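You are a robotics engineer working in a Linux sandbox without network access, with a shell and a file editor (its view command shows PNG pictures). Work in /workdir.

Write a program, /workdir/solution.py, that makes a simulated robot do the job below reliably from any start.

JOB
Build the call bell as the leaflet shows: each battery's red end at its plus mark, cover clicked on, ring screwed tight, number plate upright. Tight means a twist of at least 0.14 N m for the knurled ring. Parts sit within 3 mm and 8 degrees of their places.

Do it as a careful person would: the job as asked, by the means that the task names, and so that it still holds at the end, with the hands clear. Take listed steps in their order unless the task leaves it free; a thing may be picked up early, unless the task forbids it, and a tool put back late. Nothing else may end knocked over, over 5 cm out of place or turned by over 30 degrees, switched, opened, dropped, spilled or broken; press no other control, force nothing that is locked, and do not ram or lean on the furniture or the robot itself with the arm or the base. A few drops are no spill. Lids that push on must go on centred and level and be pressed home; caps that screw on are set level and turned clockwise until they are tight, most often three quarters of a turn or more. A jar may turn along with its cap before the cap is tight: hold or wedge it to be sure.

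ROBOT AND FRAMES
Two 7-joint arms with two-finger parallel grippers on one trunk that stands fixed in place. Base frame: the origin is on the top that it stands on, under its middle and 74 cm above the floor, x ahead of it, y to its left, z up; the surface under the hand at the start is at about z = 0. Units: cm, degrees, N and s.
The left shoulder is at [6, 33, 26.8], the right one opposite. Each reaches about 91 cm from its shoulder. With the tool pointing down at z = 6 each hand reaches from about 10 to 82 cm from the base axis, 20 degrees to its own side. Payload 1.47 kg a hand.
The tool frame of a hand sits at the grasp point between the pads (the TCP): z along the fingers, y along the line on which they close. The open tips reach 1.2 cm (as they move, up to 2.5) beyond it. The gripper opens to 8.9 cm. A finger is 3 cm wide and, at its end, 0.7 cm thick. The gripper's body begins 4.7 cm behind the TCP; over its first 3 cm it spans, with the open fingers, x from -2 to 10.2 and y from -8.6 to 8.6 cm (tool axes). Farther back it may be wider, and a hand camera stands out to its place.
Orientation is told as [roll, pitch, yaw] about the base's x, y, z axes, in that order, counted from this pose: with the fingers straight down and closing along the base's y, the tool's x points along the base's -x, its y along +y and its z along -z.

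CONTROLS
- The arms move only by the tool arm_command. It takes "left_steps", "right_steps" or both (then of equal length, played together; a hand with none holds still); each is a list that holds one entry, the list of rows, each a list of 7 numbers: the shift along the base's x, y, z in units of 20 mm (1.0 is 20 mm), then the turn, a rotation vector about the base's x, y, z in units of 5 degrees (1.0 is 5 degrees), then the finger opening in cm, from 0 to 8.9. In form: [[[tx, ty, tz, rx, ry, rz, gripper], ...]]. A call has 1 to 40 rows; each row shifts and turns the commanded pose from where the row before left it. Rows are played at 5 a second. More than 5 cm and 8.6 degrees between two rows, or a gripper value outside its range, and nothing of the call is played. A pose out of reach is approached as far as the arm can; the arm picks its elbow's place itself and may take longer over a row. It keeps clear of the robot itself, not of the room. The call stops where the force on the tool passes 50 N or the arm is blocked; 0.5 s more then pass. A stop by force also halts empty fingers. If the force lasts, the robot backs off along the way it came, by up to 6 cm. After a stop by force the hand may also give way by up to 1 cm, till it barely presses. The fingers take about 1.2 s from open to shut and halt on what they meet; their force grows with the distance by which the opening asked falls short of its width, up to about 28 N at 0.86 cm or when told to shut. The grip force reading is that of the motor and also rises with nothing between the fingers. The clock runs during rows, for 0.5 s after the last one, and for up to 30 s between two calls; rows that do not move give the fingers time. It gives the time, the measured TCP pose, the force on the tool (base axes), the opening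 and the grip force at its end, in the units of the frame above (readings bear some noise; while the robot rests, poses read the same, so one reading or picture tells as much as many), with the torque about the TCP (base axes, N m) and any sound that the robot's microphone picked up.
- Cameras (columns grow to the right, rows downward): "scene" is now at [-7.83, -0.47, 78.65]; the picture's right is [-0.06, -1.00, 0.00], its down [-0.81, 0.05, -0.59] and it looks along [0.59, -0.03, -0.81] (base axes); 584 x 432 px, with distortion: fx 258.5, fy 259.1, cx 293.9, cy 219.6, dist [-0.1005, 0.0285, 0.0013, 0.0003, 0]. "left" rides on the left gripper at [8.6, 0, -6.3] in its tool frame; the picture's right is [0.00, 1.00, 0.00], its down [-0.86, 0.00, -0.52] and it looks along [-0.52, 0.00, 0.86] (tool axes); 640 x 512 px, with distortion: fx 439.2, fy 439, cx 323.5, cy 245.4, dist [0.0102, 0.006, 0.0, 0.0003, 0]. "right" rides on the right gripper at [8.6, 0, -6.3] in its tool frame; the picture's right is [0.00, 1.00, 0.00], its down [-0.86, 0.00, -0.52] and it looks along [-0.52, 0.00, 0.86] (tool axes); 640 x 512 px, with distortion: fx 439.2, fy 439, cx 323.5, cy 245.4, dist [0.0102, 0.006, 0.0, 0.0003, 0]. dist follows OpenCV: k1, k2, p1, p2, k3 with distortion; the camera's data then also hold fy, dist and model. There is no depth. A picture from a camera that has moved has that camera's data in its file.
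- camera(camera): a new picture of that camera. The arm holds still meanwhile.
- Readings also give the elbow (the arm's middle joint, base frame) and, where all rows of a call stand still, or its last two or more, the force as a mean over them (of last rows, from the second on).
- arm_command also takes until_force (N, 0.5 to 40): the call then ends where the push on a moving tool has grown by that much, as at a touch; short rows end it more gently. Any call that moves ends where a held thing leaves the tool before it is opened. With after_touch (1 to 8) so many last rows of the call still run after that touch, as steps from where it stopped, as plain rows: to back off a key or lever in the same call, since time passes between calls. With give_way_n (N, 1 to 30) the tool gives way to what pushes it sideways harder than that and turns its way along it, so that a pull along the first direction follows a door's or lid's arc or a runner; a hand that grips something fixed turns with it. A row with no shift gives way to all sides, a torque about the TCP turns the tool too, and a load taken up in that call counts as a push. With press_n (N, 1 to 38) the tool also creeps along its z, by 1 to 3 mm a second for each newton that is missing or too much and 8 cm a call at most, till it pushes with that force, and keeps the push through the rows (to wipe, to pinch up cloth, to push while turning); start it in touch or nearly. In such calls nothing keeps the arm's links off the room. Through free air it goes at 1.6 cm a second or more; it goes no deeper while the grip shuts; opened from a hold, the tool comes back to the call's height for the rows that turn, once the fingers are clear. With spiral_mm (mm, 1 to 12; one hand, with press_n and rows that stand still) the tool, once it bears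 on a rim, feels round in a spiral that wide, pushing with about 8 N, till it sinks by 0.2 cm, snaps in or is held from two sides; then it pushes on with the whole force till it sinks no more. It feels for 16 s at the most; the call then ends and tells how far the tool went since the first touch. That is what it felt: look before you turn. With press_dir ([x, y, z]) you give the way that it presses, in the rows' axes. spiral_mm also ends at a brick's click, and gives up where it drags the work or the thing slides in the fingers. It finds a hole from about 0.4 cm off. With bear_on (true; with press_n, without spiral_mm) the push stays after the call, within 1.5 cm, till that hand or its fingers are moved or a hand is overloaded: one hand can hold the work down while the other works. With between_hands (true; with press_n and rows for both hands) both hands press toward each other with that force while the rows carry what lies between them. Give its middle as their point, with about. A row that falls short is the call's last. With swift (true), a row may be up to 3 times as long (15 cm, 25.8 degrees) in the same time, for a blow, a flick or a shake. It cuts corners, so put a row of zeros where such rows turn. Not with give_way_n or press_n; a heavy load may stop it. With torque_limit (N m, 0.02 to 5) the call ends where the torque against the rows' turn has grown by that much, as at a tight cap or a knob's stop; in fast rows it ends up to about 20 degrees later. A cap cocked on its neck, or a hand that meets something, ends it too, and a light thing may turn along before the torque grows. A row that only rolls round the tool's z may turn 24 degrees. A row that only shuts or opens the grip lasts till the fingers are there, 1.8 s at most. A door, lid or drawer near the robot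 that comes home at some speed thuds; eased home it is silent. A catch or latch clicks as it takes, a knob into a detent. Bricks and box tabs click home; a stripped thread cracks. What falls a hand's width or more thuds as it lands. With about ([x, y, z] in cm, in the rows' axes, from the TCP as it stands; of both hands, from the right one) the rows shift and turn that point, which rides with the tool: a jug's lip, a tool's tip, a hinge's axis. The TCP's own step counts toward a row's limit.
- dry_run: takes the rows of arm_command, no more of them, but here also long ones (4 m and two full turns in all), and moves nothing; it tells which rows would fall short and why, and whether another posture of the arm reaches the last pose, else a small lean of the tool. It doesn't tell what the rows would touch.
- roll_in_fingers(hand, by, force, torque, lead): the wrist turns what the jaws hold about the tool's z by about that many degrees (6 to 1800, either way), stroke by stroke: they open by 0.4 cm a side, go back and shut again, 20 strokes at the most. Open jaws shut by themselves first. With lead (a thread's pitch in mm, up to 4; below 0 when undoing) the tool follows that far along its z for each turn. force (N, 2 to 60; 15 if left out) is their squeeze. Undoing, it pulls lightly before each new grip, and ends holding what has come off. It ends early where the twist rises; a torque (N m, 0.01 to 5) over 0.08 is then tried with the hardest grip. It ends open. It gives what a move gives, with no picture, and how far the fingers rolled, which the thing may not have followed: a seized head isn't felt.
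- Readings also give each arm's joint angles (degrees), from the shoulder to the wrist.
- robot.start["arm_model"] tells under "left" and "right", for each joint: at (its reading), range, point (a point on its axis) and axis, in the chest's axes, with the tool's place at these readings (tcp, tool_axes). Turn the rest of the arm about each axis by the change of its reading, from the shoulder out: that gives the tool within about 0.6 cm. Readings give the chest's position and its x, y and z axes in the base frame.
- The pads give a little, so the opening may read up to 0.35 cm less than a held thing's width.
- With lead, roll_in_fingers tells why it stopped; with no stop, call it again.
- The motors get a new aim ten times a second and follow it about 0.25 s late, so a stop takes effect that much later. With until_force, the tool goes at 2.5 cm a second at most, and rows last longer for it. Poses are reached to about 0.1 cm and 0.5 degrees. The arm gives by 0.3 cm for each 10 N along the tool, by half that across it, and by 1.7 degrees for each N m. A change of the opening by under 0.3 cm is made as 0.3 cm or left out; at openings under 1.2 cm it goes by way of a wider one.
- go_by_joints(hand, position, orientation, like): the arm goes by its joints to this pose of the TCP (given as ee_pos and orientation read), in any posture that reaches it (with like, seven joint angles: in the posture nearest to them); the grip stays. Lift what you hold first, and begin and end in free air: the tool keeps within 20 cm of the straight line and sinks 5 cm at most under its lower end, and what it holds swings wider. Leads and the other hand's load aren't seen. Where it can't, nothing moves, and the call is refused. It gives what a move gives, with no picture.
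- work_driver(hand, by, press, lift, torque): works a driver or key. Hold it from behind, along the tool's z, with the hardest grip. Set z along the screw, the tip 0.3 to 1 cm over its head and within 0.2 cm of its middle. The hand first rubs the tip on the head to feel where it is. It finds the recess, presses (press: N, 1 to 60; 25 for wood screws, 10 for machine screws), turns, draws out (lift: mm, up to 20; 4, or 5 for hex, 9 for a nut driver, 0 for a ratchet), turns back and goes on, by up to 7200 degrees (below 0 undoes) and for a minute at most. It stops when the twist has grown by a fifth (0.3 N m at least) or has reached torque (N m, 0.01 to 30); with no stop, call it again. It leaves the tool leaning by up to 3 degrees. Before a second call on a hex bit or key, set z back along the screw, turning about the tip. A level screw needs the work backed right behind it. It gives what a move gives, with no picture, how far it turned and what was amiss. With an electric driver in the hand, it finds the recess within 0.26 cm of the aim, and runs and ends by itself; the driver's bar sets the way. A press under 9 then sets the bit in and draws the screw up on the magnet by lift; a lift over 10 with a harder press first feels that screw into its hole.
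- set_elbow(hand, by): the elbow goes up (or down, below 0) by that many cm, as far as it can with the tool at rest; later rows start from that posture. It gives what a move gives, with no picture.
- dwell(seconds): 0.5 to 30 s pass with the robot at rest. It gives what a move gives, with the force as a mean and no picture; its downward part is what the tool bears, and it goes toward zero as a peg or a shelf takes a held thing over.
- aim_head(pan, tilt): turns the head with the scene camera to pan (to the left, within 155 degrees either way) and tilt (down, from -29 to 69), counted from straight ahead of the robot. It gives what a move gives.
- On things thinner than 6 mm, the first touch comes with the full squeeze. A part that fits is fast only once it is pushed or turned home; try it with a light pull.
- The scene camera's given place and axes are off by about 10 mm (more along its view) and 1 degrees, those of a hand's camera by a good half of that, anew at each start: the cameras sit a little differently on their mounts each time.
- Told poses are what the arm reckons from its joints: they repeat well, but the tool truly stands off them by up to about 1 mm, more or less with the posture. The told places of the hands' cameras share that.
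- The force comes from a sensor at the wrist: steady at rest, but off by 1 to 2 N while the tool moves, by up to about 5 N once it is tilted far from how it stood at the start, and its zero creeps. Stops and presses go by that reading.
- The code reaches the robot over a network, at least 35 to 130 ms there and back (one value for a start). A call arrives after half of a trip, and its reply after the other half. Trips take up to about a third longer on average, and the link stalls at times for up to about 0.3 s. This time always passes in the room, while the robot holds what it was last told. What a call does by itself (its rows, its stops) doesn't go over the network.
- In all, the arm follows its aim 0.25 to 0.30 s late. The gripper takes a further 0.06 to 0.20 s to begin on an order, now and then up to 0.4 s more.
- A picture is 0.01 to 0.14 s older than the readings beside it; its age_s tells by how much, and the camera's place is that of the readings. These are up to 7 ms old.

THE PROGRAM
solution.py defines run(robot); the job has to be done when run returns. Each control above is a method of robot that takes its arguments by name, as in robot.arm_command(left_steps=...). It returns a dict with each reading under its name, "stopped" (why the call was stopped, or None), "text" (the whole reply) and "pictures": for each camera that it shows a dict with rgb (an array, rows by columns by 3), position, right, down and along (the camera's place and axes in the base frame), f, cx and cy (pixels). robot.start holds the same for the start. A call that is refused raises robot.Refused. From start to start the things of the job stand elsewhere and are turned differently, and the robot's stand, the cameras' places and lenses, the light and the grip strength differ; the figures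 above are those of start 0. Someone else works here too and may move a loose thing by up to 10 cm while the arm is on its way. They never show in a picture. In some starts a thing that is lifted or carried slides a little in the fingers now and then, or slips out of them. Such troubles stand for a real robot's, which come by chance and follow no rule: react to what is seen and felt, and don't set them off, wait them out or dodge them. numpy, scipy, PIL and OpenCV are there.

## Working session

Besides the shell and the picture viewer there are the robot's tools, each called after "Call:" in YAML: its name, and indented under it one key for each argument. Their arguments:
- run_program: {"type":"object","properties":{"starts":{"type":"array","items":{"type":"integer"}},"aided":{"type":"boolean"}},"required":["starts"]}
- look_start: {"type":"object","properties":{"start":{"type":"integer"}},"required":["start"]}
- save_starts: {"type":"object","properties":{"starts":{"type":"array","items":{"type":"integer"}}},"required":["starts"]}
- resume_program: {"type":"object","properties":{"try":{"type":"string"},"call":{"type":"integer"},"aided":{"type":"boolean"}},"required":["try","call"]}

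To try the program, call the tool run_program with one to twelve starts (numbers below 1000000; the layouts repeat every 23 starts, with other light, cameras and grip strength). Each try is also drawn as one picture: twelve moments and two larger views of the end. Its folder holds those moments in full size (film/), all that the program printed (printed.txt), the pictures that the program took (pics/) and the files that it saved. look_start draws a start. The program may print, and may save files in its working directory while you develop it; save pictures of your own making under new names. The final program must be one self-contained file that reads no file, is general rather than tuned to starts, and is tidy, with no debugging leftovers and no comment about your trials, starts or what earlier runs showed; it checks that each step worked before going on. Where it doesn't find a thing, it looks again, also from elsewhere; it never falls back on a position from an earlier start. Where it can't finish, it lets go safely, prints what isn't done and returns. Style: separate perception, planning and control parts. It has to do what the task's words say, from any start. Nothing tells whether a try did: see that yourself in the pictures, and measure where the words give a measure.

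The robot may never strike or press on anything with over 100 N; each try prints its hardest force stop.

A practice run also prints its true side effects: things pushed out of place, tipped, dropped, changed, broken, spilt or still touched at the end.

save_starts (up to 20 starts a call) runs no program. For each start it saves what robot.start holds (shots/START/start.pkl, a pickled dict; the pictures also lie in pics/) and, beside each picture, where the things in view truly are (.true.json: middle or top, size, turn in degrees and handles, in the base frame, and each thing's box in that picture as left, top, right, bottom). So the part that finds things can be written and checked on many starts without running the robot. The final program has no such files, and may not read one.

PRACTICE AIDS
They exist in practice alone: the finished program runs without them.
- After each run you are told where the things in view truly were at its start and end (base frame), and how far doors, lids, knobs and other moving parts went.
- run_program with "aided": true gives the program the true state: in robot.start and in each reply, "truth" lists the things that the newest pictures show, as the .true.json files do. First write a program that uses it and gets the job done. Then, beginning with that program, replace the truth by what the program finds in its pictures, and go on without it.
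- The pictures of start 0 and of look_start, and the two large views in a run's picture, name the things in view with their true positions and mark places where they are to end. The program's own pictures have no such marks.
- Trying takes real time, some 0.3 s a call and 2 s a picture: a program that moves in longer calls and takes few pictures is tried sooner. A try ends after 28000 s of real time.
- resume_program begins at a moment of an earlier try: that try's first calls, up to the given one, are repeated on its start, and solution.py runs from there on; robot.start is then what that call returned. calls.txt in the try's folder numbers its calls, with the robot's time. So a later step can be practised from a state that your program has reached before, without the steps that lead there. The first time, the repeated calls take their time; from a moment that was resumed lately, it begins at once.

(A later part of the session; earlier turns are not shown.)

```bash
cd /workdir; cat > tab.py <<'E'
import json,pickle,glob,os,sys
for s in range(40):
    if not os.path.exists(f'shots/{s}/start.pkl'): continue
    d=pickle.load(open(f'shots/{s}/start.pkl','rb'))
    th={}
    for c in ['scene','right','left']:
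        for t in json.load(open(f'shots/{s}/pics/000_{c}.true.json'))['things']:
            th[(t['name'],tuple(t.get('centre',[0])))]=t
    if s<5: continue
    print('START',s,'L',d['left_ee_pos'],'R',d['right_ee_pos'],d['head pan, tilt'])
    if s<25:
      for k in sorted(th):
        t=th[k]
        if 'size' not in t: print('  ',t); continue
        print('   %-12s'%t['name'][-12:],*t['centre'],'y',t['yaw'],'t',t['tilt'])
E
python3 tab.py
```

```text
START 5 L [45.02, 10.9, 27.63] R [36.69, -28.22, 31.67] [-9.5, 62.0]
   attery board 26.7 -20.4 0.9 y -92.0 t 0
   attery cover 30.9 -24.2 2.1 y 20.0 t 0
   bell battery 12.5 -23.0 0.7 y -149.0 t 34
   bell battery 16.4 -34.3 0.7 y -98.0 t 169
   bell button  32.9 26.4 1.8 y 108.0 t 0
    parts board 28.0 18.1 1.0 y -92.0 t 0
   ll bell foot 20.5 -2.7 1.4 y 128.0 t 0
   bell leaflet 52.3 -0.2 13.3 y -81.0 t 0
   knurled ring 29.0 18.1 2.1 y -92.0 t 0
   radio module 20.9 17.1 2.1 y 23.0 t 0
   {'name': 'red uniform t-shirt', 'centre': [39.7, 44.1, 4.0], 'corners': [[48.0, 34.5, 0.2], [46.2, 52.3, 5.4], [26.6, 52.2, 1.3], [31.4, 31.3, 0.7]], 'top_z': 12.1, 'own_corners': [[27.8, 44.6, 0.6], [40.7, 45.3, 0.2], [29.6, 33.1, 0.9], [31.3, 50.9, 0.1]], 'lies_open': 0.13, 'neck': [51.1, 41.2, 0.5], 'box': [619, -25, 662, 179]}
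   number plate 35.5 17.9 4.0 y -92.0 t 0
START 6 L [38.15, 34.99, 30.27] R [49.34, -3.29, 27.71] [2.4, 55.8]
   attery board 30.7 8.0 0.9 y -172.0 t 0
   attery cover 34.8 1.3 2.1 y -126.0 t 0
   bell battery 23.2 19.3 0.7 y 85.0 t 180
   bell battery 36.3 10.8 1.7 y -19.0 t 0
   bell button  63.6 19.0 1.8 y -109.0 t 0
    parts board 71.8 12.1 1.0 y -167.0 t 0
   ll bell foot 49.0 10.9 1.4 y -174.0 t 0
   bell leaflet 54.7 -15.0 13.3 y -173.0 t 0
   knurled ring 65.4 6.1 2.1 y 101.0 t 0
   radio module 74.6 9.1 2.1 y -156.0 t 0
   number plate 73.4 4.8 4.0 y -167.0 t 0
START 7 L [42.9, 32.13, 28.2] R [46.26, -3.16, 28.33] [17.9, 48.0]
   attery board 30.5 10.8 0.9 y -180.0 t 0
   attery cover 24.8 4.9 2.1 y 25.0 t 0
   bell battery 19.1 26.2 0.7 y 132.0 t 115
   bell battery 35.8 16.5 1.7 y -79.0 t 0
   bell button  79.1 14.2 1.4 y 79.0 t 21
    parts board 69.5 13.4 1.0 y -179.0 t 0
   ll bell foot 49.9 9.8 1.4 y -90.0 t 0
   bell leaflet 47.6 -11.2 13.3 y -176.0 t 0
   knurled ring 62.2 13.3 2.1 y -104.0 t 0
   radio module 60.2 4.6 1.7 y 141.0 t 23
   number plate 69.7 5.9 4.0 y -179.0 t 0
START 8 L [40.56, 22.28, 25.56] R [45.4, -8.97, 26.8] [14.8, 53.8]
   attery board 31.7 11.1 0.9 y 179.0 t 0
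   attery cover 33.4 3.9 2.1 y -76.0 t 0
   bell battery 25.8 15.9 1.7 y -118.0 t 0
   bell battery 37.2 22.9 0.7 y -86.0 t 158
   bell button  78.2 14.0 1.8 y -66.0 t 0
    parts board 71.3 9.9 1.0 y 177.0 t 0
   ll bell foot 50.7 6.4 1.4 y 30.0 t 0
   bell leaflet 51.3 -13.8 13.3 y 179.0 t 0
   knurled ring 71.3 8.9 2.1 y 177.0 t 0
   radio module 71.3 18.7 2.1 y 91.0 t 0
   number plate 71.0 2.4 4.0 y 177.0 t 0
START 9 L [37.34, 27.28, 32.27] R [46.09, -4.25, 25.61] [9.2, 55.9]
   attery board 23.5 12.9 0.9 y 180.0 t 0
   attery cover 25.1 3.8 2.1 y -117.0 t 0
   bell battery 20.0 15.0 1.7 y -87.0 t 0
   bell battery 28.2 14.1 1.7 y 100.0 t 0
   bell button  63.5 15.4 1.8 y -31.0 t 0
    parts board 65.9 17.5 1.0 y -177.0 t 0
   ll bell foot 46.3 12.6 1.4 y -173.0 t 0
   bell leaflet 45.6 -10.8 13.3 y -171.0 t 0
   knurled ring 75.0 14.6 2.0 y 90.0 t 21
   radio module 57.3 25.9 2.1 y -54.0 t 0
   number plate 66.3 10.0 4.0 y -177.0 t 0
START 10 L [46.22, 43.04, 31.23] R [45.8, -6.49, 25.4] [12.9, 58.8]
   attery board 21.6 9.5 0.9 y -165.0 t 0
   attery cover 16.4 4.7 2.1 y 132.0 t 0
   bell battery 16.0 18.6 1.5 y -174.0 t 20
   bell battery 25.5 19.6 1.7 y 160.0 t 0
   bell button  71.2 17.7 1.8 y 20.0 t 0
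    parts board 63.0 13.1 1.0 y 178.0 t 0
   ll bell foot 45.7 8.2 1.4 y 85.0 t 0
   bell leaflet 35.3 -14.7 13.3 y -173.0 t 0
   knurled ring 62.9 12.1 2.1 y 178.0 t 0
   radio module 64.2 19.7 2.1 y -66.0 t 0
   number plate 62.6 5.6 4.0 y 178.0 t 0
START 11 L [35.67, 29.49, 34.97] R [45.51, -8.56, 24.16] [12.7, 55.6]
   attery board 28.6 10.4 0.9 y -178.0 t 0
   attery cover 28.2 1.1 2.1 y 83.0 t 0
   bell battery 22.0 14.1 1.7 y -50.0 t 0
   bell battery 30.1 22.7 0.7 y -101.0 t 157
   bell button  71.8 20.1 1.5 y -30.0 t 24
    parts board 68.1 9.9 1.0 y 179.0 t 0
   ll bell foot 48.4 12.6 1.4 y -61.0 t 0
   bell leaflet 54.7 -15.8 13.3 y -176.0 t 0
   knurled ring 68.1 8.9 2.1 y 179.0 t 0
   radio module 61.6 10.8 2.1 y 12.0 t 0
   number plate 67.9 2.4 4.0 y 179.0 t 0
START 12 L [39.67, 23.88, 32.18] R [37.16, -12.34, 32.46] [4.3, 53.7]
   attery board 30.4 9.7 0.9 y 162.0 t 0
   attery cover 35.6 4.1 2.1 y 177.0 t 0
   bell battery 26.3 18.7 1.7 y -151.0 t 0
   bell battery 33.0 15.1 1.7 y -145.0 t 0
   bell button  79.3 -1.2 1.6 y 33.0 t 27
   ll bell foot 52.3 11.1 1.4 y 110.0 t 0
   bell leaflet 39.8 -17.4 13.3 y 168.0 t 0
   knurled ring 64.0 1.4 2.1 y -88.0 t 0
   radio module 65.7 12.8 2.1 y 19.0 t 0
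   number plate 69.9 -4.1 4.0 y 174.0 t 0
START 13 L [48.48, 31.89, 25.59] R [44.27, -13.41, 26.36] [28.0, 52.8]
   attery board 32.0 11.0 0.9 y 175.0 t 0
   attery cover 29.8 3.8 2.1 y 37.0 t 0
   bell battery 28.7 13.3 1.7 y -125.0 t 0
   bell battery 38.9 18.9 1.7 y 147.0 t 0
   bell button  62.8 -1.4 1.6 y 77.0 t 29
    parts board 69.2 10.0 1.0 y -167.0 t 0
   ll bell foot 50.5 9.9 1.4 y -74.0 t 0
   bell leaflet 54.4 -16.7 13.3 y 175.0 t 0
   knurled ring 74.9 11.8 2.1 y -58.0 t 0
   radio module 62.9 18.9 1.9 y -96.0 t 30
   number plate 70.9 2.7 4.0 y -167.0 t 0
START 14 L [38.12, 52.76, 34.98] R [46.3, 0.19, 31.96] [24.4, 64.4]
   attery cover 14.6 9.7 2.1 y 16.0 t 0
   bell battery 2.0 13.2 1.7 y -4.0 t 0
   bell battery 6.7 20.1 1.7 y -137.0 t 0
   bell button  40.9 50.3 1.8 y -60.0 t 0
    parts board 41.0 38.2 1.0 y -141.0 t 0
   ll bell foot 26.4 24.9 1.4 y 65.0 t 0
   bell leaflet 41.9 4.9 13.3 y -137.0 t 0
   knurled ring 41.7 37.4 2.1 y -141.0 t 0
   radio module 30.6 40.7 2.1 y 177.0 t 0
   {'name': 'red uniform t-shirt', 'centre': [68.4, 46.4, 4.0], 'corners': [[66.5, 33.8, 0.2], [78.7, 46.9, 5.4], [65.9, 61.6, 1.3], [53.3, 44.3, 0.7]], 'top_z': 12.1, 'own_corners': [[61.0, 55.7, 0.6], [69.9, 46.4, 0.2], [53.4, 46.8, 0.9], [68.0, 57.1, 0.1]], 'lies_open': 0.13, 'neck': [73.6, 35.8, 0.5], 'box': [180, 234, 403, 441]}
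   number plate 45.8 32.4 4.0 y -141.0 t 0
START 15 L [47.21, 43.94, 33.73] R [38.46, -7.18, 34.75] [4.7, 54.9]
   attery board 30.3 8.6 0.9 y 169.0 t 0
   attery cover 33.9 2.3 2.1 y -15.0 t 0
   bell battery 24.7 15.7 1.7 y -30.0 t 0
   bell battery 41.3 9.4 0.7 y 126.0 t 5
   bell button  71.7 13.9 1.8 y -81.0 t 0
   ll bell foot 52.7 14.3 1.4 y 77.0 t 0
   bell leaflet 47.9 -16.9 13.3 y 172.0 t 0
   knurled ring 64.0 5.6 2.1 y -32.0 t 0
   radio module 79.0 15.6 2.1 y -130.0 t 0
   number plate 69.8 -0.1 4.0 y 177.0 t 0
START 16 L [36.46, 28.51, 31.29] R [38.57, -6.85, 32.43] [15.1, 56.1]
   attery board 23.1 10.7 0.9 y -168.0 t 0
   attery cover 20.9 5.4 2.1 y 1.0 t 0
   bell battery 19.2 20.5 0.7 y -75.0 t 0
   bell battery 27.5 19.8 1.7 y -76.0 t 0
   bell button  75.5 14.2 1.4 y 73.0 t 25
    parts board 66.1 15.0 1.0 y -177.0 t 0
   ll bell foot 46.9 10.0 1.4 y -24.0 t 0
   bell leaflet 46.2 -12.4 13.3 y 180.0 t 0
   knurled ring 63.8 13.0 2.1 y 103.0 t 0
   radio module 72.5 21.1 2.1 y -20.0 t 0
   number plate 66.6 7.5 4.0 y -177.0 t 0
START 17 L [39.89, 23.41, 32.76] R [45.54, -8.28, 24.11] [0.7, 55.9]
   attery board 35.1 10.1 0.9 y -170.0 t 0
   attery cover 32.1 3.5 2.1 y -116.0 t 0
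   bell battery 27.7 14.3 1.7 y -107.0 t 0
   bell battery 36.7 15.4 1.7 y -170.0 t 0
   bell button  74.4 7.1 1.8 y -93.0 t 0
    parts board 69.9 10.1 1.0 y 180.0 t 0
   ll bell foot 52.9 5.7 1.4 y -104.0 t 0
   bell leaflet 44.2 -16.1 13.3 y 173.0 t 0
   knurled ring 67.5 7.4 2.1 y -96.0 t 0
   radio module 68.1 20.4 1.8 y 152.0 t 26
   number plate 69.8 2.6 4.0 y 180.0 t 0
START 18 L [41.49, 48.85, 26.45] R [46.27, 1.02, 27.93] [20.0, 63.0]
   attery board 13.1 7.4 0.9 y -141.0 t 0
   attery cover 18.6 0.5 2.1 y 60.0 t 0
   bell battery 4.7 9.3 1.7 y 171.0 t 0
   bell battery 13.0 21.6 0.7 y 97.0 t 158
   bell button  55.8 31.0 1.8 y -67.0 t 0
    parts board 44.6 34.3 1.0 y -143.0 t 0
   ll bell foot 28.4 22.6 1.4 y 36.0 t 0
   bell leaflet 48.3 1.7 13.3 y -140.0 t 0
   knurled ring 48.5 38.5 2.1 y -110.0 t 0
   radio module 40.2 28.8 2.1 y -44.0 t 0
   {'name': 'red uniform t-shirt', 'centre': [72.0, 39.9, 4.0], 'corners': [[69.9, 27.4, 0.2], [82.3, 40.2, 5.4], [69.7, 55.1, 1.3], [56.8, 38.0, 0.7]], 'top_z': 12.1, 'own_corners': [[64.7, 49.3, 0.6], [73.5, 39.9, 0.2], [57.0, 40.5, 0.9], [71.7, 50.6, 0.1]], 'lies_open': 0.13, 'neck': [77.1, 29.2, 0.5], 'box': [101, 288, 380, 514]}
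   number plate 49.1 28.3 4.0 y -143.0 t 0
START 19 L [36.34, 28.66, 33.57] R [37.68, -10.65, 33.75] [15.3, 54.1]
   attery board 27.0 11.0 0.9 y -176.0 t 0
   attery cover 28.8 2.4 2.1 y -51.0 t 0
   bell battery 20.3 13.1 1.7 y 152.0 t 0
   bell battery 29.2 16.2 1.7 y -176.0 t 0
   bell button  59.6 8.2 1.8 y 169.0 t 0
   ll bell foot 45.7 8.3 1.4 y -152.0 t 0
   bell leaflet 45.4 -13.7 13.3 y -175.0 t 0
   knurled ring 66.5 13.2 2.1 y -10.0 t 0
   radio module 74.2 5.0 2.1 y 71.0 t 0
   number plate 66.3 5.7 4.0 y 176.0 t 0
START 20 L [42.04, 41.95, 24.3] R [46.23, 1.76, 32.88] [6.7, 58.4]
   attery board 27.2 9.2 0.9 y -174.0 t 0
   attery cover 31.9 3.9 2.1 y -171.0 t 0
   bell battery 15.6 10.3 0.7 y 58.0 t 164
   bell battery 33.2 17.8 1.7 y -131.0 t 0
   bell button  57.4 19.6 1.8 y -109.0 t 0
    parts board 65.4 14.3 1.0 y -170.0 t 0
   ll bell foot 45.5 15.5 1.4 y -167.0 t 0
   bell leaflet 41.3 -12.0 13.3 y -179.0 t 0
   knurled ring 59.4 10.9 2.1 y -91.0 t 0
   radio module 72.7 12.2 2.1 y -166.0 t 0
   number plate 66.7 6.9 4.0 y -170.0 t 0
START 21 L [42.0, 46.03, 26.38] R [38.76, -5.64, 33.91] [14.2, 57.6]
   attery board 26.0 11.5 0.9 y -170.0 t 0
   attery cover 31.7 9.1 2.1 y 9.0 t 0
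   bell battery 18.7 9.7 1.5 y -90.0 t 22
   bell battery 29.9 18.6 1.7 y 24.0 t 0
   bell button  66.6 21.9 1.8 y -83.0 t 0
   ll bell foot 44.3 15.3 1.4 y -49.0 t 0
   bell leaflet 36.7 -15.2 13.3 y -176.0 t 0
   knurled ring 71.1 10.7 2.1 y 6.0 t 0
   radio module 60.0 20.3 2.1 y -52.0 t 0
   number plate 65.3 4.8 4.0 y -170.0 t 0
START 22 L [39.08, 30.32, 33.54] R [38.97, -3.72, 30.48] [3.4, 55.6]
   attery board 31.0 11.5 0.9 y 176.0 t 0
   attery cover 26.0 6.0 2.1 y -77.0 t 0
   bell battery 28.9 16.7 1.7 y 176.0 t 0
   bell battery 35.6 13.4 1.7 y 120.0 t 0
   bell button  76.1 24.4 1.8 y -121.0 t 0
   ll bell foot 52.3 12.9 1.4 y -94.0 t 0
   bell leaflet 61.3 -11.6 13.3 y -175.0 t 0
   knurled ring 73.6 15.8 2.1 y -174.0 t 0
   radio module 65.3 6.8 1.9 y 69.0 t 32
   number plate 74.2 9.3 4.0 y -174.0 t 0
START 23 L [41.84, 19.8, 24.09] R [37.93, -9.62, 29.67] [29.8, 51.2]
   attery board 31.3 5.9 0.9 y 174.0 t 0
   attery cover 33.6 -0.7 2.1 y -89.0 t 0
   bell battery 29.3 11.1 1.7 y 174.0 t 0
   bell battery 38.1 6.1 1.7 y -65.0 t 0
   bell button  65.6 11.3 1.8 y 20.0 t 0
    parts board 73.3 6.9 1.0 y -178.0 t 0
   ll bell foot 55.2 5.6 1.4 y 95.0 t 0
   bell leaflet 54.4 -17.6 13.3 y 176.0 t 0
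   knurled ring 82.7 3.6 1.9 y 12.0 t 18
   radio module 69.4 4.3 2.1 y -167.0 t 0
   number plate 73.5 -0.6 4.0 y -178.0 t 0
START 24 L [37.82, 26.67, 35.01] R [37.64, -10.81, 34.77] [19.2, 51.9]
   attery board 34.1 8.1 0.9 y -180.0 t 0
   attery cover 37.7 4.1 2.1 y 46.0 t 0
   bell battery 22.0 8.9 0.7 y 8.0 t 6
   bell battery 40.9 15.9 1.7 y -98.0 t 0
   bell button  71.2 13.1 1.8 y -62.0 t 0
   ll bell foot 53.4 13.1 1.4 y -102.0 t 0
   bell leaflet 55.0 -16.9 13.3 y -177.0 t 0
   knurled ring 78.4 11.3 2.1 y -81.0 t 0
   radio module 72.5 22.4 1.7 y -56.0 t 25
   number plate 76.8 4.9 4.0 y -173.0 t 0
START 25 L [37.84, 10.03, 34.84] R [33.98, -19.51, 34.74] [6.0, 63.8]
START 26 L [41.92, 29.8, 26.75] R [38.47, -7.17, 30.36] [14.3, 52.0]
START 27 L [40.17, 36.22, 33.94] R [38.66, -6.68, 32.51] [6.7, 62.1]
START 28 L [46.15, 3.33, 25.25] R [39.03, -34.02, 31.92] [-2.9, 65.8]
START 29 L [46.43, 44.2, 26.09] R [38.73, -5.73, 32.6] [6.8, 55.0]
START 30 L [41.72, 37.14, 25.9] R [46.22, -2.51, 26.64] [17.4, 55.4]
START 31 L [44.04, 25.4, 24.44] R [53.06, -6.88, 26.6] [12.5, 53.1]
START 32 L [39.68, 33.57, 28.53] R [54.46, -1.54, 27.2] [30.8, 58.3]
START 33 L [49.43, 37.79, 29.85] R [46.09, -4.32, 24.21] [6.5, 58.7]
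START 34 L [38.65, 36.86, 31.01] R [46.12, -3.99, 34.12] [4.7, 56.0]
START 35 L [40.51, 22.31, 30.44] R [44.01, -14.23, 26.13] [9.4, 53.9]
START 36 L [41.04, 21.47, 26.97] R [62.27, -22.02, 25.55] [3.5, 54.0]
START 38 L [41.52, 28.67, 33.02] R [45.0, -10.92, 26.62] [8.7, 53.9]
START 39 L [42.11, 38.45, 29.02] R [38.26, -8.41, 33.94] [15.2, 55.0]
```

```bash
cd /workdir; mkdir -p v; cat > mont.py <<'E'
import sys,cv2,numpy as np
def mont(files,out,cols=3,scale=1.0,labels=None):
    ims=[cv2.imread(f) if isinstance(f,str) else f for f in files]
    h=max(i.shape[0] for i in ims); w=max(i.shape[1] for i in ims)
    rows=(len(ims)+cols-1)//cols
    M=np.zeros((rows*h,cols*w,3),np.uint8)
    for k,i in enumerate(ims):
        i=i.copy()
        if labels: cv2.putText(i,str(labels[k]),(5,20),0,0.6,(0,255,255),2)
        M[k//cols*h:k//cols*h+i.shape[0],k%cols*w:k%cols*w+i.shape[1]]=i
    if scale!=1: M=cv2.resize(M,None,fx=scale,fy=scale,interpolation=cv2.INTER_AREA if scale<1 else cv2.INTER_CUBIC)
    cv2.imwrite(out,M)
if __name__=='__main__':
    mont(sys.argv[4:],sys.argv[1],int(sys.argv[2]),float(sys.argv[3]),[f.split('/')[-1][:-4] for f in sys.argv[4:]])
E
python3 -c "
from mont import *
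S=[2,4,5,12,14,18]
mont([f'shots/{s}/pics/000_scene.png' for s in S],'v/a.png',3,1,S)
mont([f'shots/{s}/pics/000_left.png' for s in [2,5,25,28]]+[f'shots/{s}/pics/000_right.png' for s in [2,14]],'v/b.png',3,1,[2,5,25,28,2,14])
"
```

```text
(no output)
```

View /workdir/v/a.png

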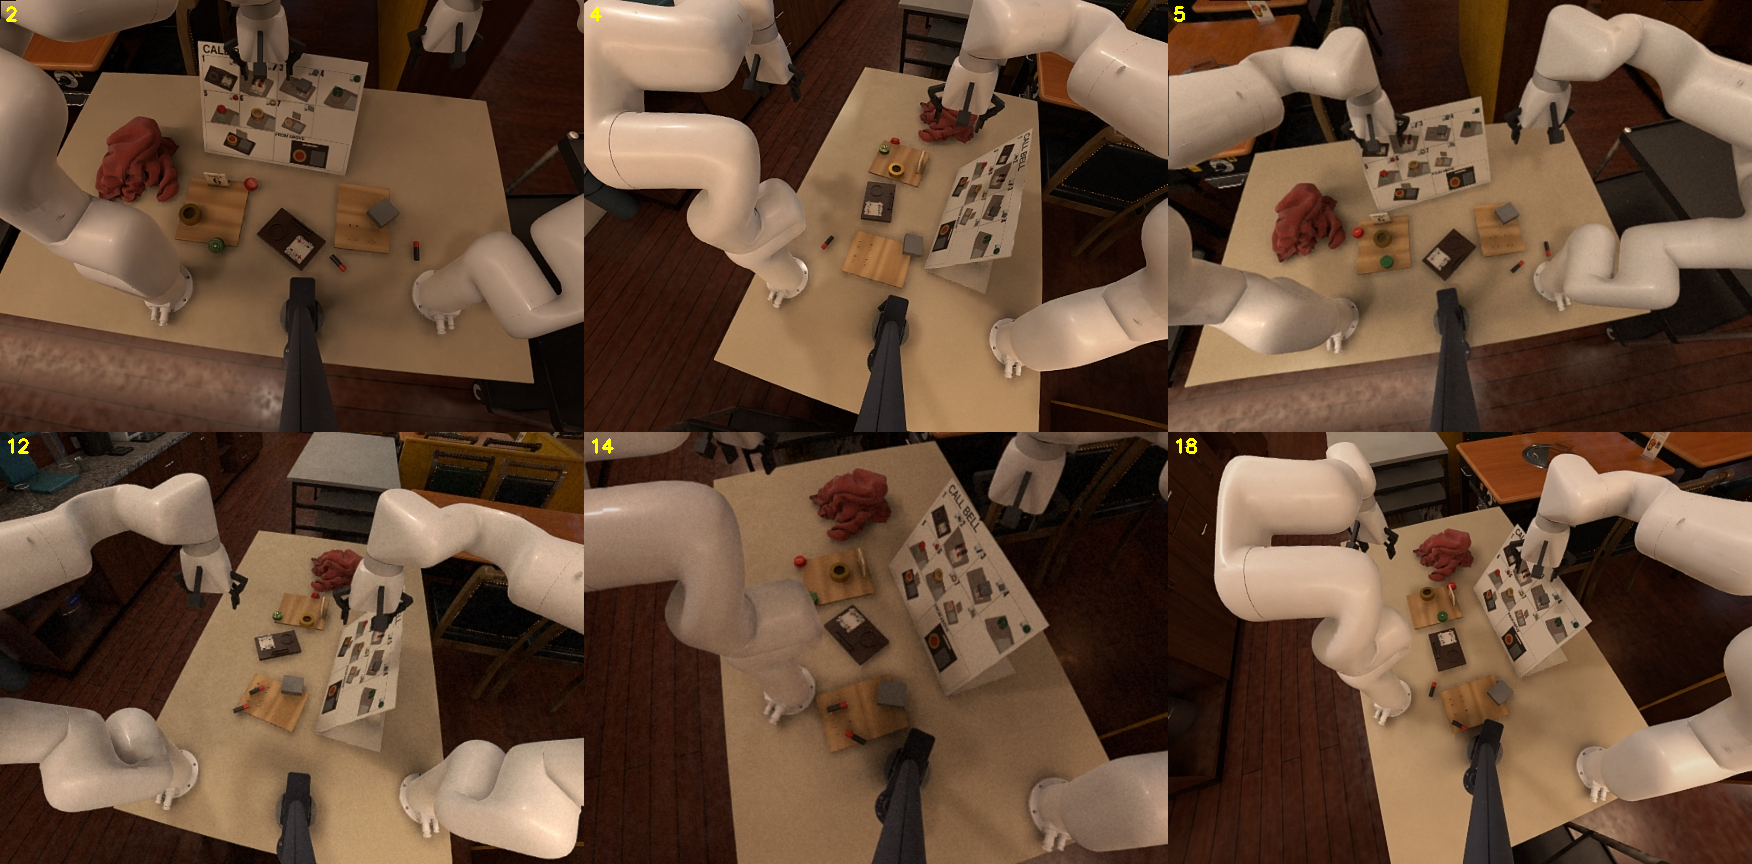

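View /workdir/v/b.png

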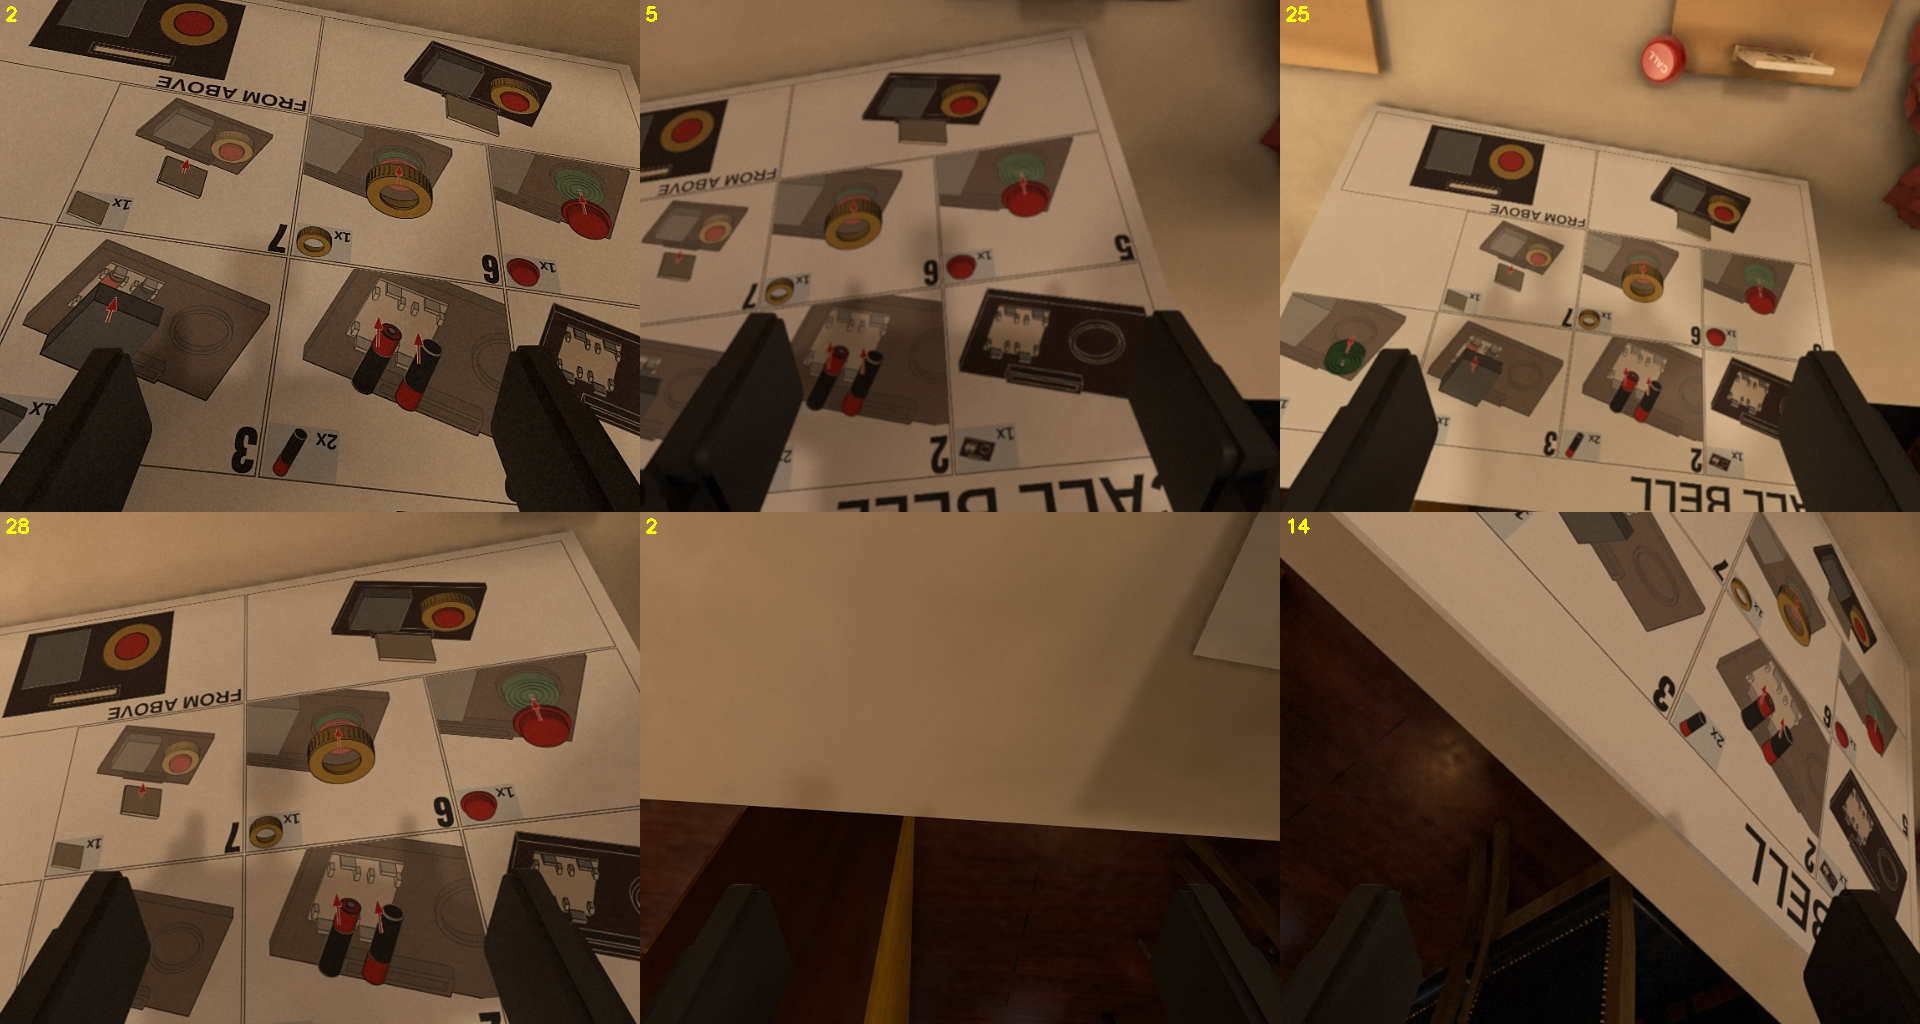

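```bash
cd /workdir; cat > xlib.py <<'E'
import numpy as np, cv2, pickle, time
from scipy.spatial.transform import Rotation as Rot
R0=np.diag([-1.,1.,-1.])
def Rof(o): return Rot.from_euler('xyz',o,degrees=True).as_matrix()@R0
def oof(R): return Rot.from_matrix(R@R0.T).as_euler('xyz',degrees=True)
class X:
    def __init__(s,robot):
        s.r=robot; s.last=robot.start; s.g={h:robot.start[h+'_grip_width'] for h in('left','right')}; s.n=0
    def pose(s,h): return np.array(s.last[h+'_ee_pos'],float),Rof(s.last[h+'_orientation'])
    def upd(s,o,show=True,h='left'):
        if h+'_ee_pos' in o: s.last=o
        if show: print('  t',o.get('clock'),h,o.get(h+'_ee_pos'),o.get(h+'_orientation'),'F',o.get(h+'_ft_force'),'M',o.get(h+'_moment'),'w',o.get(h+'_grip_width'),o.get(h+'_finger_force'),'J',o.get(h+'_joint angles'),'STOP' if o['stopped'] else '',o['stopped'] or '', [l for l in o['text'].split('\n') if not l.startswith(('left_','right_','clock','chest','head'))])
        return o
    def rows(s,h,p,R,g,step=4.,ang=8.):
        p0,Ra=s.pose(h)
        d=np.array(p,float)-p0 if p is not None else np.zeros(3)
        rv=np.degrees(Rot.from_matrix(R@Ra.T).as_rotvec()) if R is not None else np.zeros(3)
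        n=int(max(1,np.ceil(np.linalg.norm(d)/step),np.ceil(np.linalg.norm(rv)/ang)))
        return [[*map(float,d/n/2),*map(float,rv/n/5),float(g)]]*n
    def move(s,h,p=None,o=None,g=None,step=4.,ang=8.,still=1,**k):
        if g is not None: s.g[h]=g
        R=None if o is None else (Rof(o) if np.ndim(o)==1 else o)
        rows=s.rows(h,p,R,s.g[h],step,ang)+[[0,0,0,0,0,0,s.g[h]]]*still
        for i in range(0,len(rows),40):
            out=s.upd(s.r.arm_command(**{h+'_steps':[rows[i:i+40]]},**k),h=h)
            if out['stopped']: break
        return out
    def rel(s,h,d,**k): return s.move(h,s.pose(h)[0]+np.array(d,float),**k)
    def grip(s,h,g,n=2): 
        s.g[h]=g; return s.upd(s.r.arm_command(**{h+'_steps':[[[0,0,0,0,0,0,g]]*n]}),h=h)
    def pic(s,c,name=None):
        o=s.r.camera(camera=c); s.n+=1
        name=name or '%02d'%s.n
        pickle.dump(o,open('p_%s.pkl'%name,'wb'))
        cv2.imwrite('p_%s.png'%name,o['pictures'][c]['rgb'][:,:,::-1])
        return o
E
cat > e1.py <<'E'
def run(robot):
    x=X(robot); h='left'
    print(robot.start['truth'])
    t=time.time()
    o=x.move(h,[48,15,24],[0,0,0]); print(o['text'], list(o['pictures']), time.time()-t)
    o=x.pic(h); print(o['text'],list(o), time.time()-t)
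    x.move(h,[52,8,14],[0,0,0]); x.pic(h)
    x.move(h,[52,8,14],[0,0,-30]); x.pic(h)
    x.move(h,[60,8,12],[0,20,-30]); x.pic(h)
    x.move(h,[70,8,14],[0,0,-30]); x.pic(h)
    x.move(h,[66,10,8],[0,0,-30]); x.pic(h)
    x.move(h,[66,10,14],[0,0,-30]);
    x.move(h,[78,8,12],[0,-10,-30]); x.pic(h)
    x.move(h,[72,10,14],[0,0,-90]); x.pic(h)
    x.move(h,[55,8,14],[0,0,-90]); x.pic(h)
    x.move(h,[55,12,7],[0,0,-90]); x.pic(h)
    x.move(h,[55,12,16],[0,0,-90]);
    x.move(h,[32,9,14],[0,0,-90]); x.pic(h)
    x.move(h,[33,3,9],[0,0,-90]); x.pic(h)
    x.move(h,[50,14,18],[0,0,-90]);
    x.move(h,[50,10,24],[0,-30,-90]); x.pic(h)
    print(time.time()-t)
E
cat xlib.py e1.py > solution.py
```

```text
(no output)
```

Call:
run_program:
  starts: [0]
  aided: true

```text
start 0: the program ran to its end; ended at 26 s after 29 calls; force stops 0; side effects: none; picture: runs/004_start0/film.png
truly, at the start (base frame, cm): call bell foot middle [55.2, 5.6, 1.4], turned 95.0 degrees; bell battery middle [38.1, 6.1, 1.7], turned -65.0 degrees; bell battery middle [29.3, 11.2, 1.7], turned 174.0 degrees; radio module middle [69.4, 4.3, 2.1], turned -167.0 degrees; bell button middle [65.6, 11.3, 1.8], turned 20.0 degrees; table number plate middle [73.5, -0.6, 4.0], turned -178.0 degrees; battery cover middle [33.6, -0.7, 2.1], turned -89.0 degrees; knurled ring middle [82.7, 3.6, 1.9], turned 12.0 degrees; call bell leaflet middle [54.4, -17.6, 13.3], turned 176.0 degrees; battery board middle [31.3, 5.9, 0.9], turned 174.0 degrees; bell parts board middle [73.3, 6.9, 1.0], turned -178.0 degrees
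truly, at the end (base frame, cm): call bell foot middle [55.2, 5.6, 1.4], turned 95.0 degrees; bell battery middle [38.1, 6.1, 1.7], turned -65.0 degrees; bell battery middle [29.3, 11.2, 1.7], turned 174.0 degrees; radio module middle [69.4, 4.3, 2.1], turned -167.0 degrees; bell button middle [65.6, 11.3, 1.8], turned 20.0 degrees; table number plate middle [73.5, -0.6, 4.0], turned -178.0 degrees; battery cover middle [33.6, -0.7, 2.1], turned -89.0 degrees; knurled ring middle [82.7, 3.6, 1.9], turned 12.0 degrees; battery board middle [31.3, 5.9, 0.9], turned 174.0 degrees; call bell leaflet middle [54.4, -17.6, 13.3], turned 176.0 degrees; bell parts board middle [73.3, 6.9, 1.0], turned -178.0 degrees
ow 1 (row 1: joint 7 at its end (1 is at the shoulder); short by 0.5 cm and 6.0 degrees)', "left joints allow a turn about the tool's z of: [0.0, -350.0]"]
  t 17.0 left [73.97, 8.34, 12.35] [1.2, -8.3, -38.8] F [-0.2, 0.1, 0.2] M [-0.02, -0.03, 0.01] w 8.88 0.0 J [-10.0, 84.9, 98.0, 53.2, -92.5, 91.4, -175.4]   ['left hand out of reach, approached as far as the arm can: row 2 (row 2: joint 7 at its end (1 is at the shoulder); short by 2.6 cm and 7.0 degrees)', "left joints allow a turn about the tool's z of: [0.0, -350.0]"]
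  t 18.0 left [73.48, 8.45, 12.25] [1.2, -8.2, -39.8] F [-0.1, 0.4, 0.1] M [-0.06, -0.02, 0.0] w 8.88 0.1 J [-11.7, 85.0, 98.0, 55.9, -92.2, 91.3, -175.3]   ['left hand out of reach, approached as far as the arm can: row 1 (row 1: joint 7 at its end (1 is at the shoulder); short by 2.3 cm and 6.0 degrees)', "left joints allow a turn about the tool's z of: [0.0, -350.0]"]
  t 19.0 left [73.12, 8.69, 12.24] [1.2, -8.2, -40.3] F [-0.3, 0.3, 0.0] M [-0.04, -0.05, 0.0] w 8.88 0.2 J [-13.0, 85.1, 98.0, 58.0, -91.9, 91.3, -175.0]   ['left hand out of reach, approached as far as the arm can: row 1 (row 1: joint 7 at its end (1 is at the shoulder); short by 2.4 cm and 7.0 degrees)', "left joints allow a turn about the tool's z of: [0.0, -350.0]"]
  t 22.0 left [31.94, 9.02, 14.03] [0.1, 0.1, -90.2] F [-0.4, -0.2, 0.1] M [0.03, -0.05, -0.01] w 8.88 0.0 J [-44.9, 89.2, 111.0, 140.8, -73.0, 102.5, -172.3]   ["left joints allow a turn about the tool's z of: [0.0, -360.0]"]
  t 23.4 left [33.03, 2.94, 8.98] [0.0, 0.2, -90.2] F [-0.2, 0.0, 0.3] M [-0.01, -0.04, 0.0] w 8.88 0.1 J [-33.9, 88.7, 100.8, 133.9, -81.4, 97.0, -169.6]   ["left joints allow a turn about the tool's z of: [0.0, -360.0]"]
  t 24.8 left [37.47, 5.78, 11.31] [0.0, 0.0, -90.1] F [-0.5, -0.2, 0.2] M [0.02, -0.07, 0.0] w 8.88 0.1 J [-33.2, 105.1, 111.0, 130.2, -88.4, 115.6, -175.6]   ['left hand out of reach, approached as far as the arm can: row 2 (row 2: joint 7 at its end (1 is at the shoulder); short by 1.7 cm and 0.0 degrees)', "left joints allow a turn about the tool's z of: [0.0, -350.0]"]
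  t 25.6 left [37.47, 5.83, 11.36] [0.0, 0.0, -89.7] F [-0.7, -0.2, 0.2] M [0.03, -0.1, 0.0] w 8.88 0.1 J [-32.8, 106.3, 111.7, 130.2, -89.0, 116.8, -175.2]   ['left hand out of reach, approached as far as the arm can: row 1 (row 1: joint 7 at its end (1 is at the shoulder); short by 3.6 cm and 6.0 degrees)', "left joints allow a turn about the tool's z of: [0.0, -350.0]"]
34.15924668312073
```

```bash
cd /workdir; ls runs/004_start0 runs/004_start0/pics runs/004_start0/film; cut -c1-420 runs/004_start0/printed.txt | head -70; cat runs/004_start0/calls.txt | cut -c1-200| head
```

```text
runs/004_start0:
calls.txt
film
film.png
p_01.pkl
p_01.png
p_02.pkl
p_02.png
p_03.pkl
p_03.png
p_04.pkl
p_04.png
p_05.pkl
p_05.png
p_06.pkl
p_06.png
p_07.pkl
p_07.png
p_08.pkl
p_08.png
p_09.pkl
p_09.png
p_10.pkl
p_10.png
p_11.pkl
p_11.png
p_12.pkl
p_12.png
p_13.pkl
p_13.png
pics
printed.txt
solution.py

runs/004_start0/film:
00_0s.png
01_0s.png
02_5s.png
03_5s.png
04_11s.png
05_11s.png
06_17s.png
07_17s.png
08_22s.png
09_22s.png
10_26s.png
11_26s.png

runs/004_start0/pics:
000_left.json
000_left.png
000_right.json
000_right.png
000_scene.json
000_scene.png
002_left.json
002_left.png
004_left.json
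004_left.png
007_left.json
007_left.png
009_left.json
009_left.png
011_left.json
011_left.png
013_left.json
013_left.png
017_left.json
017_left.png
019_left.json
019_left.png
022_left.json
022_left.png
024_left.json
024_left.png
028_left.json
028_left.png
030_left.json
030_left.png
033_left.json
033_left.png
[{'name': 'call bell foot', 'centre': [55.2, 5.6, 1.4], 'size': [15.0, 10.0, 2.7], 'yaw': 95.0, 'tilt': 0, 'foot_top_z': [0.0, 2.7]}, {'name': 'bell battery', 'centre': [38.1, 6.1, 1.7], 'size': [1.4, 5.0, 1.4], 'yaw': -65.0, 'tilt': 0, 'foot_top_z': [1.0, 2.4]}, {'name': 'bell battery', 'centre': [29.3, 11.2, 1.7], 'size': [1.4, 5.0, 1.4], 'yaw': 174.0, 'tilt': 0, 'foot_top_z': [1.0, 2.4]}, {'name': 'radio module', 
  t 1.6 left [48.0, 14.97, 23.99] [0.0, 0.0, 0.0] F [-0.2, 0.0, 0.1] M [0.0, -0.02, 0.01] w 8.88 0.1 J [66.1, -3.8, -41.9, 118.1, -2.8, 64.7, -154.6]   ["left joints allow a turn about the tool's z of: [20.0, -330.0]"]
clock: 1.6
left_ee_pos: [48.0, 14.97, 23.99]
left_orientation: [0.0, 0.0, 0.0]
left_ft_force: [-0.2, 0.0, 0.1]
left_moment: [0.0, -0.02, 0.01]
left_grip_width: 8.88
left_finger_force: 0.1
left_joint angles: [66.1, -3.8, -41.9, 118.1, -2.8, 64.7, -154.6]
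left_elbow: [10.0, 32.58, 56.29]
right_ee_pos: [45.44, -8.76, 26.74]
right_orientation: [0.0, 0.0, 0.0]
right_ft_force: [0.0, 0.0, 0.1]
right_moment: [0.0, 0.0, 0.0]
right_grip_width: 8.88
right_finger_force: 0.1
right_joint angles: [27.4, -2.6, 4.1, 113.4, 0.2, 69.2, -148.6]
right_elbow: [9.3, -30.91, 56.29]
left joints allow a turn about the tool's z of: [20.0, -330.0]
chest position: [0.01, 0.0, 26.8]
chest axes: [[1.0, -0.0001, 0.0], [0.0001, 1.0, 0.0], [0.0, 0.0, 1.0]]
head pan, tilt: [-3.3, 54.1] [] 1.7074644565582275
taken ['stopped', 'text', 'taken', 'truth', 'pictures'] 2.3726160526275635
  t 3.4 left [52.03, 8.07, 13.97] [0.0, 0.0, 0.0] F [-0.2, -0.2, 0.3] M [0.03, -0.03, 0.0] w 8.88 0.0 J [64.4, 19.7, -39.1, 112.0, 15.3, 53.5, -162.3]   ["left joints allow a turn about the tool's z of: [20.0, -360.0]"]
  t 5.2 left [51.95, 7.96, 14.06] [0.0, 0.1, -29.9] F [-0.2, 0.0, 0.3] M [0.0, -0.04, 0.0] w 8.88 0.1 J [5.8, 17.1, 24.6, 112.0, -8.8, 52.8, -175.2]   ["left joints allow a turn about the tool's z of: [0.0, -360.0]"]
  t 6.8 left [59.99, 8.03, 11.92] [-0.1, 20.1, -30.3] F [-0.3, 0.2, -0.1] M [-0.02, -0.03, -0.02] w 8.88 0.0 J [11.5, 52.9, 26.4, 58.2, -20.1, 93.2, -175.6]   ["left joints allow a turn about the tool's z of: [0.0, -360.0]"]
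  t 8.5 left [70.06, 8.03, 14.12] [0.1, 0.0, -29.9] F [-0.3, -0.1, 0.2] M [0.02, -0.04, 0.0] w 8.88 0.0 J [2.7, 56.8, 39.1, 54.1, -32.7, 78.2, -175.7]   ["left joints allow a turn about the tool's z of: [0.0, -360.0]"]
  t 10.0 left [65.95, 9.98, 7.9] [-0.2, -0.1, -29.9] F [-0.4, 0.0, -0.1] M [0.0, -0.06, -0.01] w 8.88 0.1 J [-6.4, 50.2, 40.1, 79.1, -33.6, 62.7, -171.1]   ["left joints allow a turn about the tool's z of: [10.0, -360.0]"]
  t 11.4 left [66.0, 10.0, 14.1] [-0.2, -0.1, -29.9] F [-0.3, -0.1, 0.4] M [0.01, -0.05, 0.0] w 8.88 0.2 J [-6.7, 46.1, 42.1, 75.6, -30.8, 69.7, -172.9]   ["left joints allow a turn about the tool's z of: [10.0, -360.0]"]
  t 14.0 left [77.01, 8.11, 12.08] [0.4, -9.6, -30.1] F [-0.4, 0.1, 0.2] M [-0.02, -0.06, 0.01] w 8.88 0.0 J [0.4, 83.1, 93.1, 34.5, -89.9, 87.9, -174.9]   ['left hand out of reach, approached as far as the arm can: row 4 (row 4: joint 7 at its end (1 is at the shoulder); short by 1.0 cm and 1.0 degrees)', "left joints allow a turn about the tool's z of: [0.0, -350.0]"]
  t 15.8 left [76.74, 8.23, 12.13] [0.5, -9.6, -31.3] F [-0.3, -0.3, 0.0] M [0.04, -0.05, 0.01] w 8.88 0.1 J [-1.6, 83.1, 93.1, 37.8, -89.6, 87.9, -174.9]   ['left hand out of reach, approached as far as the arm can: row 1 (row 1: joint 7 at its end (1 is at the shoulder); short by 0.5 cm and 6.0 degrees)', "left joints allow a turn about the tool's z of: [0.0, -350.0]"]
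  t 17.0 left [73.97, 8.34, 12.35] [1.2, -8.3, -38.8] F [-0.2, 0.1, 0.2] M [-0.02, -0.03, 0.01] w 8.88 0.0 J [-10.0, 84.9, 98.0, 53.2, -92.5, 91.4, -175.4]   ['left hand out of reach, approached as far as the arm can: row 2 (row 2: joint 7 at its end (1 is at the shoulder); short by 2.6 cm and 7.0 degrees)', "left joints allow a turn about the tool's z of: [0.0, -350.0]"]
  t 18.0 left [73.48, 8.45, 12.25] [1.2, -8.2, -39.8] F [-0.1, 0.4, 0.1] M [-0.06, -0.02, 0.0] w 8.88 0.1 J [-11.7, 85.0, 98.0, 55.9, -92.2, 91.3, -175.3]   ['left hand out of reach, approached as far as the arm can: row 1 (row 1: joint 7 at its end (1 is at the shoulder); short by 2.3 cm and 6.0 degrees)', "left joints allow a turn about the tool's z of: [0.0, -350.0]"]
  t 19.0 left [73.12, 8.69, 12.24] [1.2, -8.2, -40.3] F [-0.3, 0.3, 0.0] M [-0.04, -0.05, 0.0] w 8.88 0.2 J [-13.0, 85.1, 98.0, 58.0, -91.9, 91.3, -175.0]   ['left hand out of reach, approached as far as the arm can: row 1 (row 1: joint 7 at its end (1 is at the shoulder); short by 2.4 cm and 7.0 degrees)', "left joints allow a turn about the tool's z of: [0.0, -350.0]"]
  t 22.0 left [31.94, 9.02, 14.03] [0.1, 0.1, -90.2] F [-0.4, -0.2, 0.1] M [0.03, -0.05, -0.01] w 8.88 0.0 J [-44.9, 89.2, 111.0, 140.8, -73.0, 102.5, -172.3]   ["left joints allow a turn about the tool's z of: [0.0, -360.0]"]
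  t 23.4 left [33.03, 2.94, 8.98] [0.0, 0.2, -90.2] F [-0.2, 0.0, 0.3] M [-0.01, -0.04, 0.0] w 8.88 0.1 J [-33.9, 88.7, 100.8, 133.9, -81.4, 97.0, -169.6]   ["left joints allow a turn about the tool's z of: [0.0, -360.0]"]
  t 24.8 left [37.47, 5.78, 11.31] [0.0, 0.0, -90.1] F [-0.5, -0.2, 0.2] M [0.02, -0.07, 0.0] w 8.88 0.1 J [-33.2, 105.1, 111.0, 130.2, -88.4, 115.6, -175.6]   ['left hand out of reach, approached as far as the arm can: row 2 (row 2: joint 7 at its end (1 is at the shoulder); short by 1.7 cm and 0.0 degrees)', "left joints allow a turn about the tool's z of: [0.0, -350.0]"]
  t 25.6 left [37.47, 5.83, 11.36] [0.0, 0.0, -89.7] F [-0.7, -0.2, 0.2] M [0.03, -0.1, 0.0] w 8.88 0.1 J [-32.8, 106.3, 111.7, 130.2, -89.0, 116.8, -175.2]   ['left hand out of reach, approached as far as the arm can: row 1 (row 1: joint 7 at its end (1 is at the shoulder); short by 3.6 cm and 6.0 degrees)', "left joints allow a turn about the tool's z of: [0.0, -350.0]"]
34.15924668312073
1 1.6 s arm_command
2 1.8 s camera
3 3.4 s arm_command
4 3.5 s camera
5 5.2 s arm_command
6 5.4 s camera
7 6.8 s arm_command
8 7.0 s camera
9 8.5 s arm_command
10 8.6 s camera
```

View /workdir/runs/004_start0/film.png

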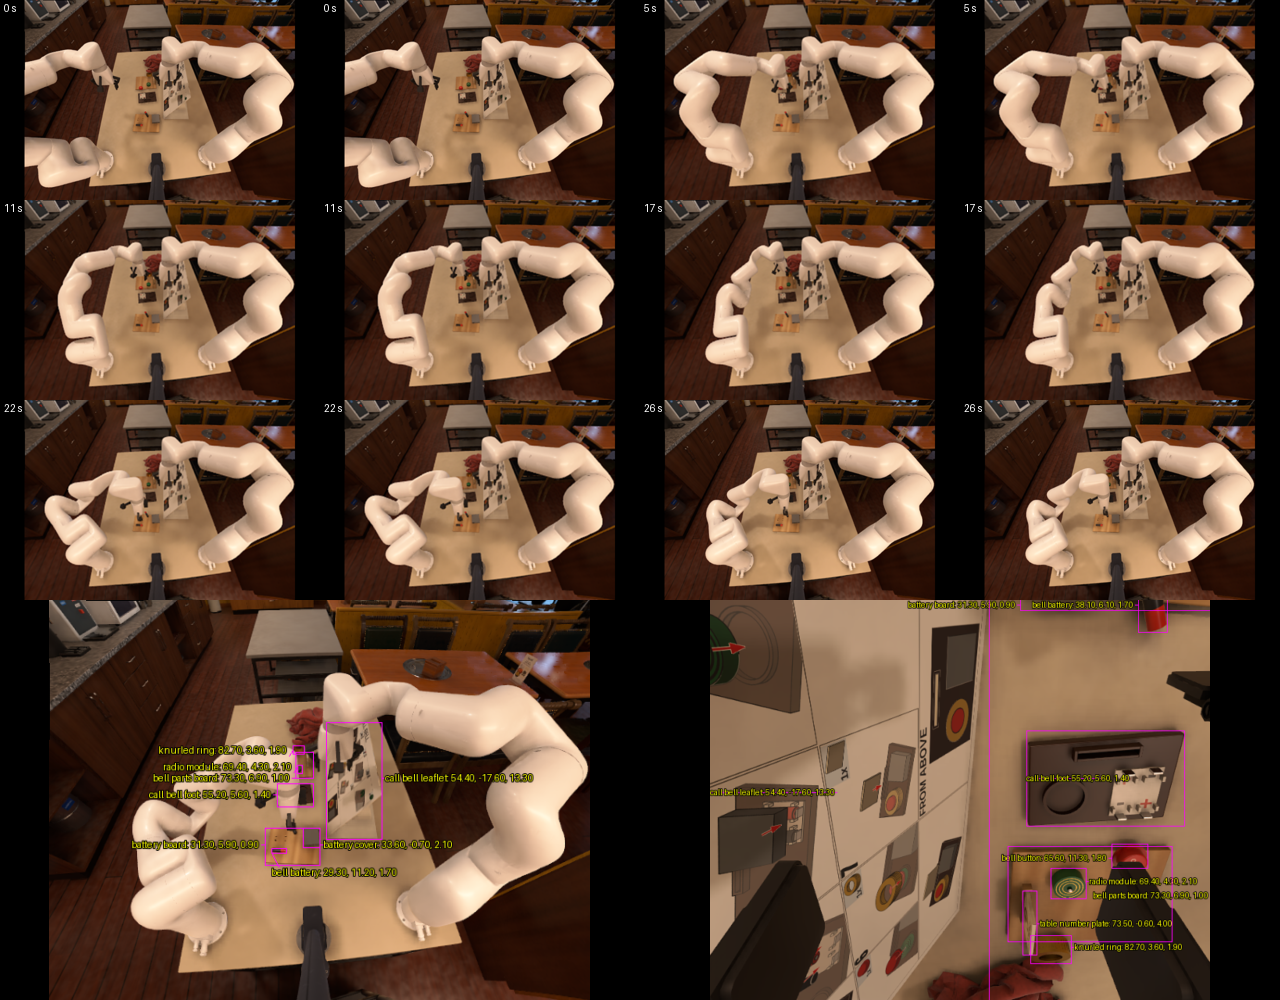

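```bash
cd /workdir; R=runs/004_start0; python3 mont.py v/a.png 3 1 $R/p_02.png $R/p_03.png $R/p_04.png $R/p_05.png $R/p_06.png $R/p_07.png; python3 mont.py v/b.png 3 1 $R/p_08.png $R/p_11.png $R/p_12.png
```

```text
(no output)
```

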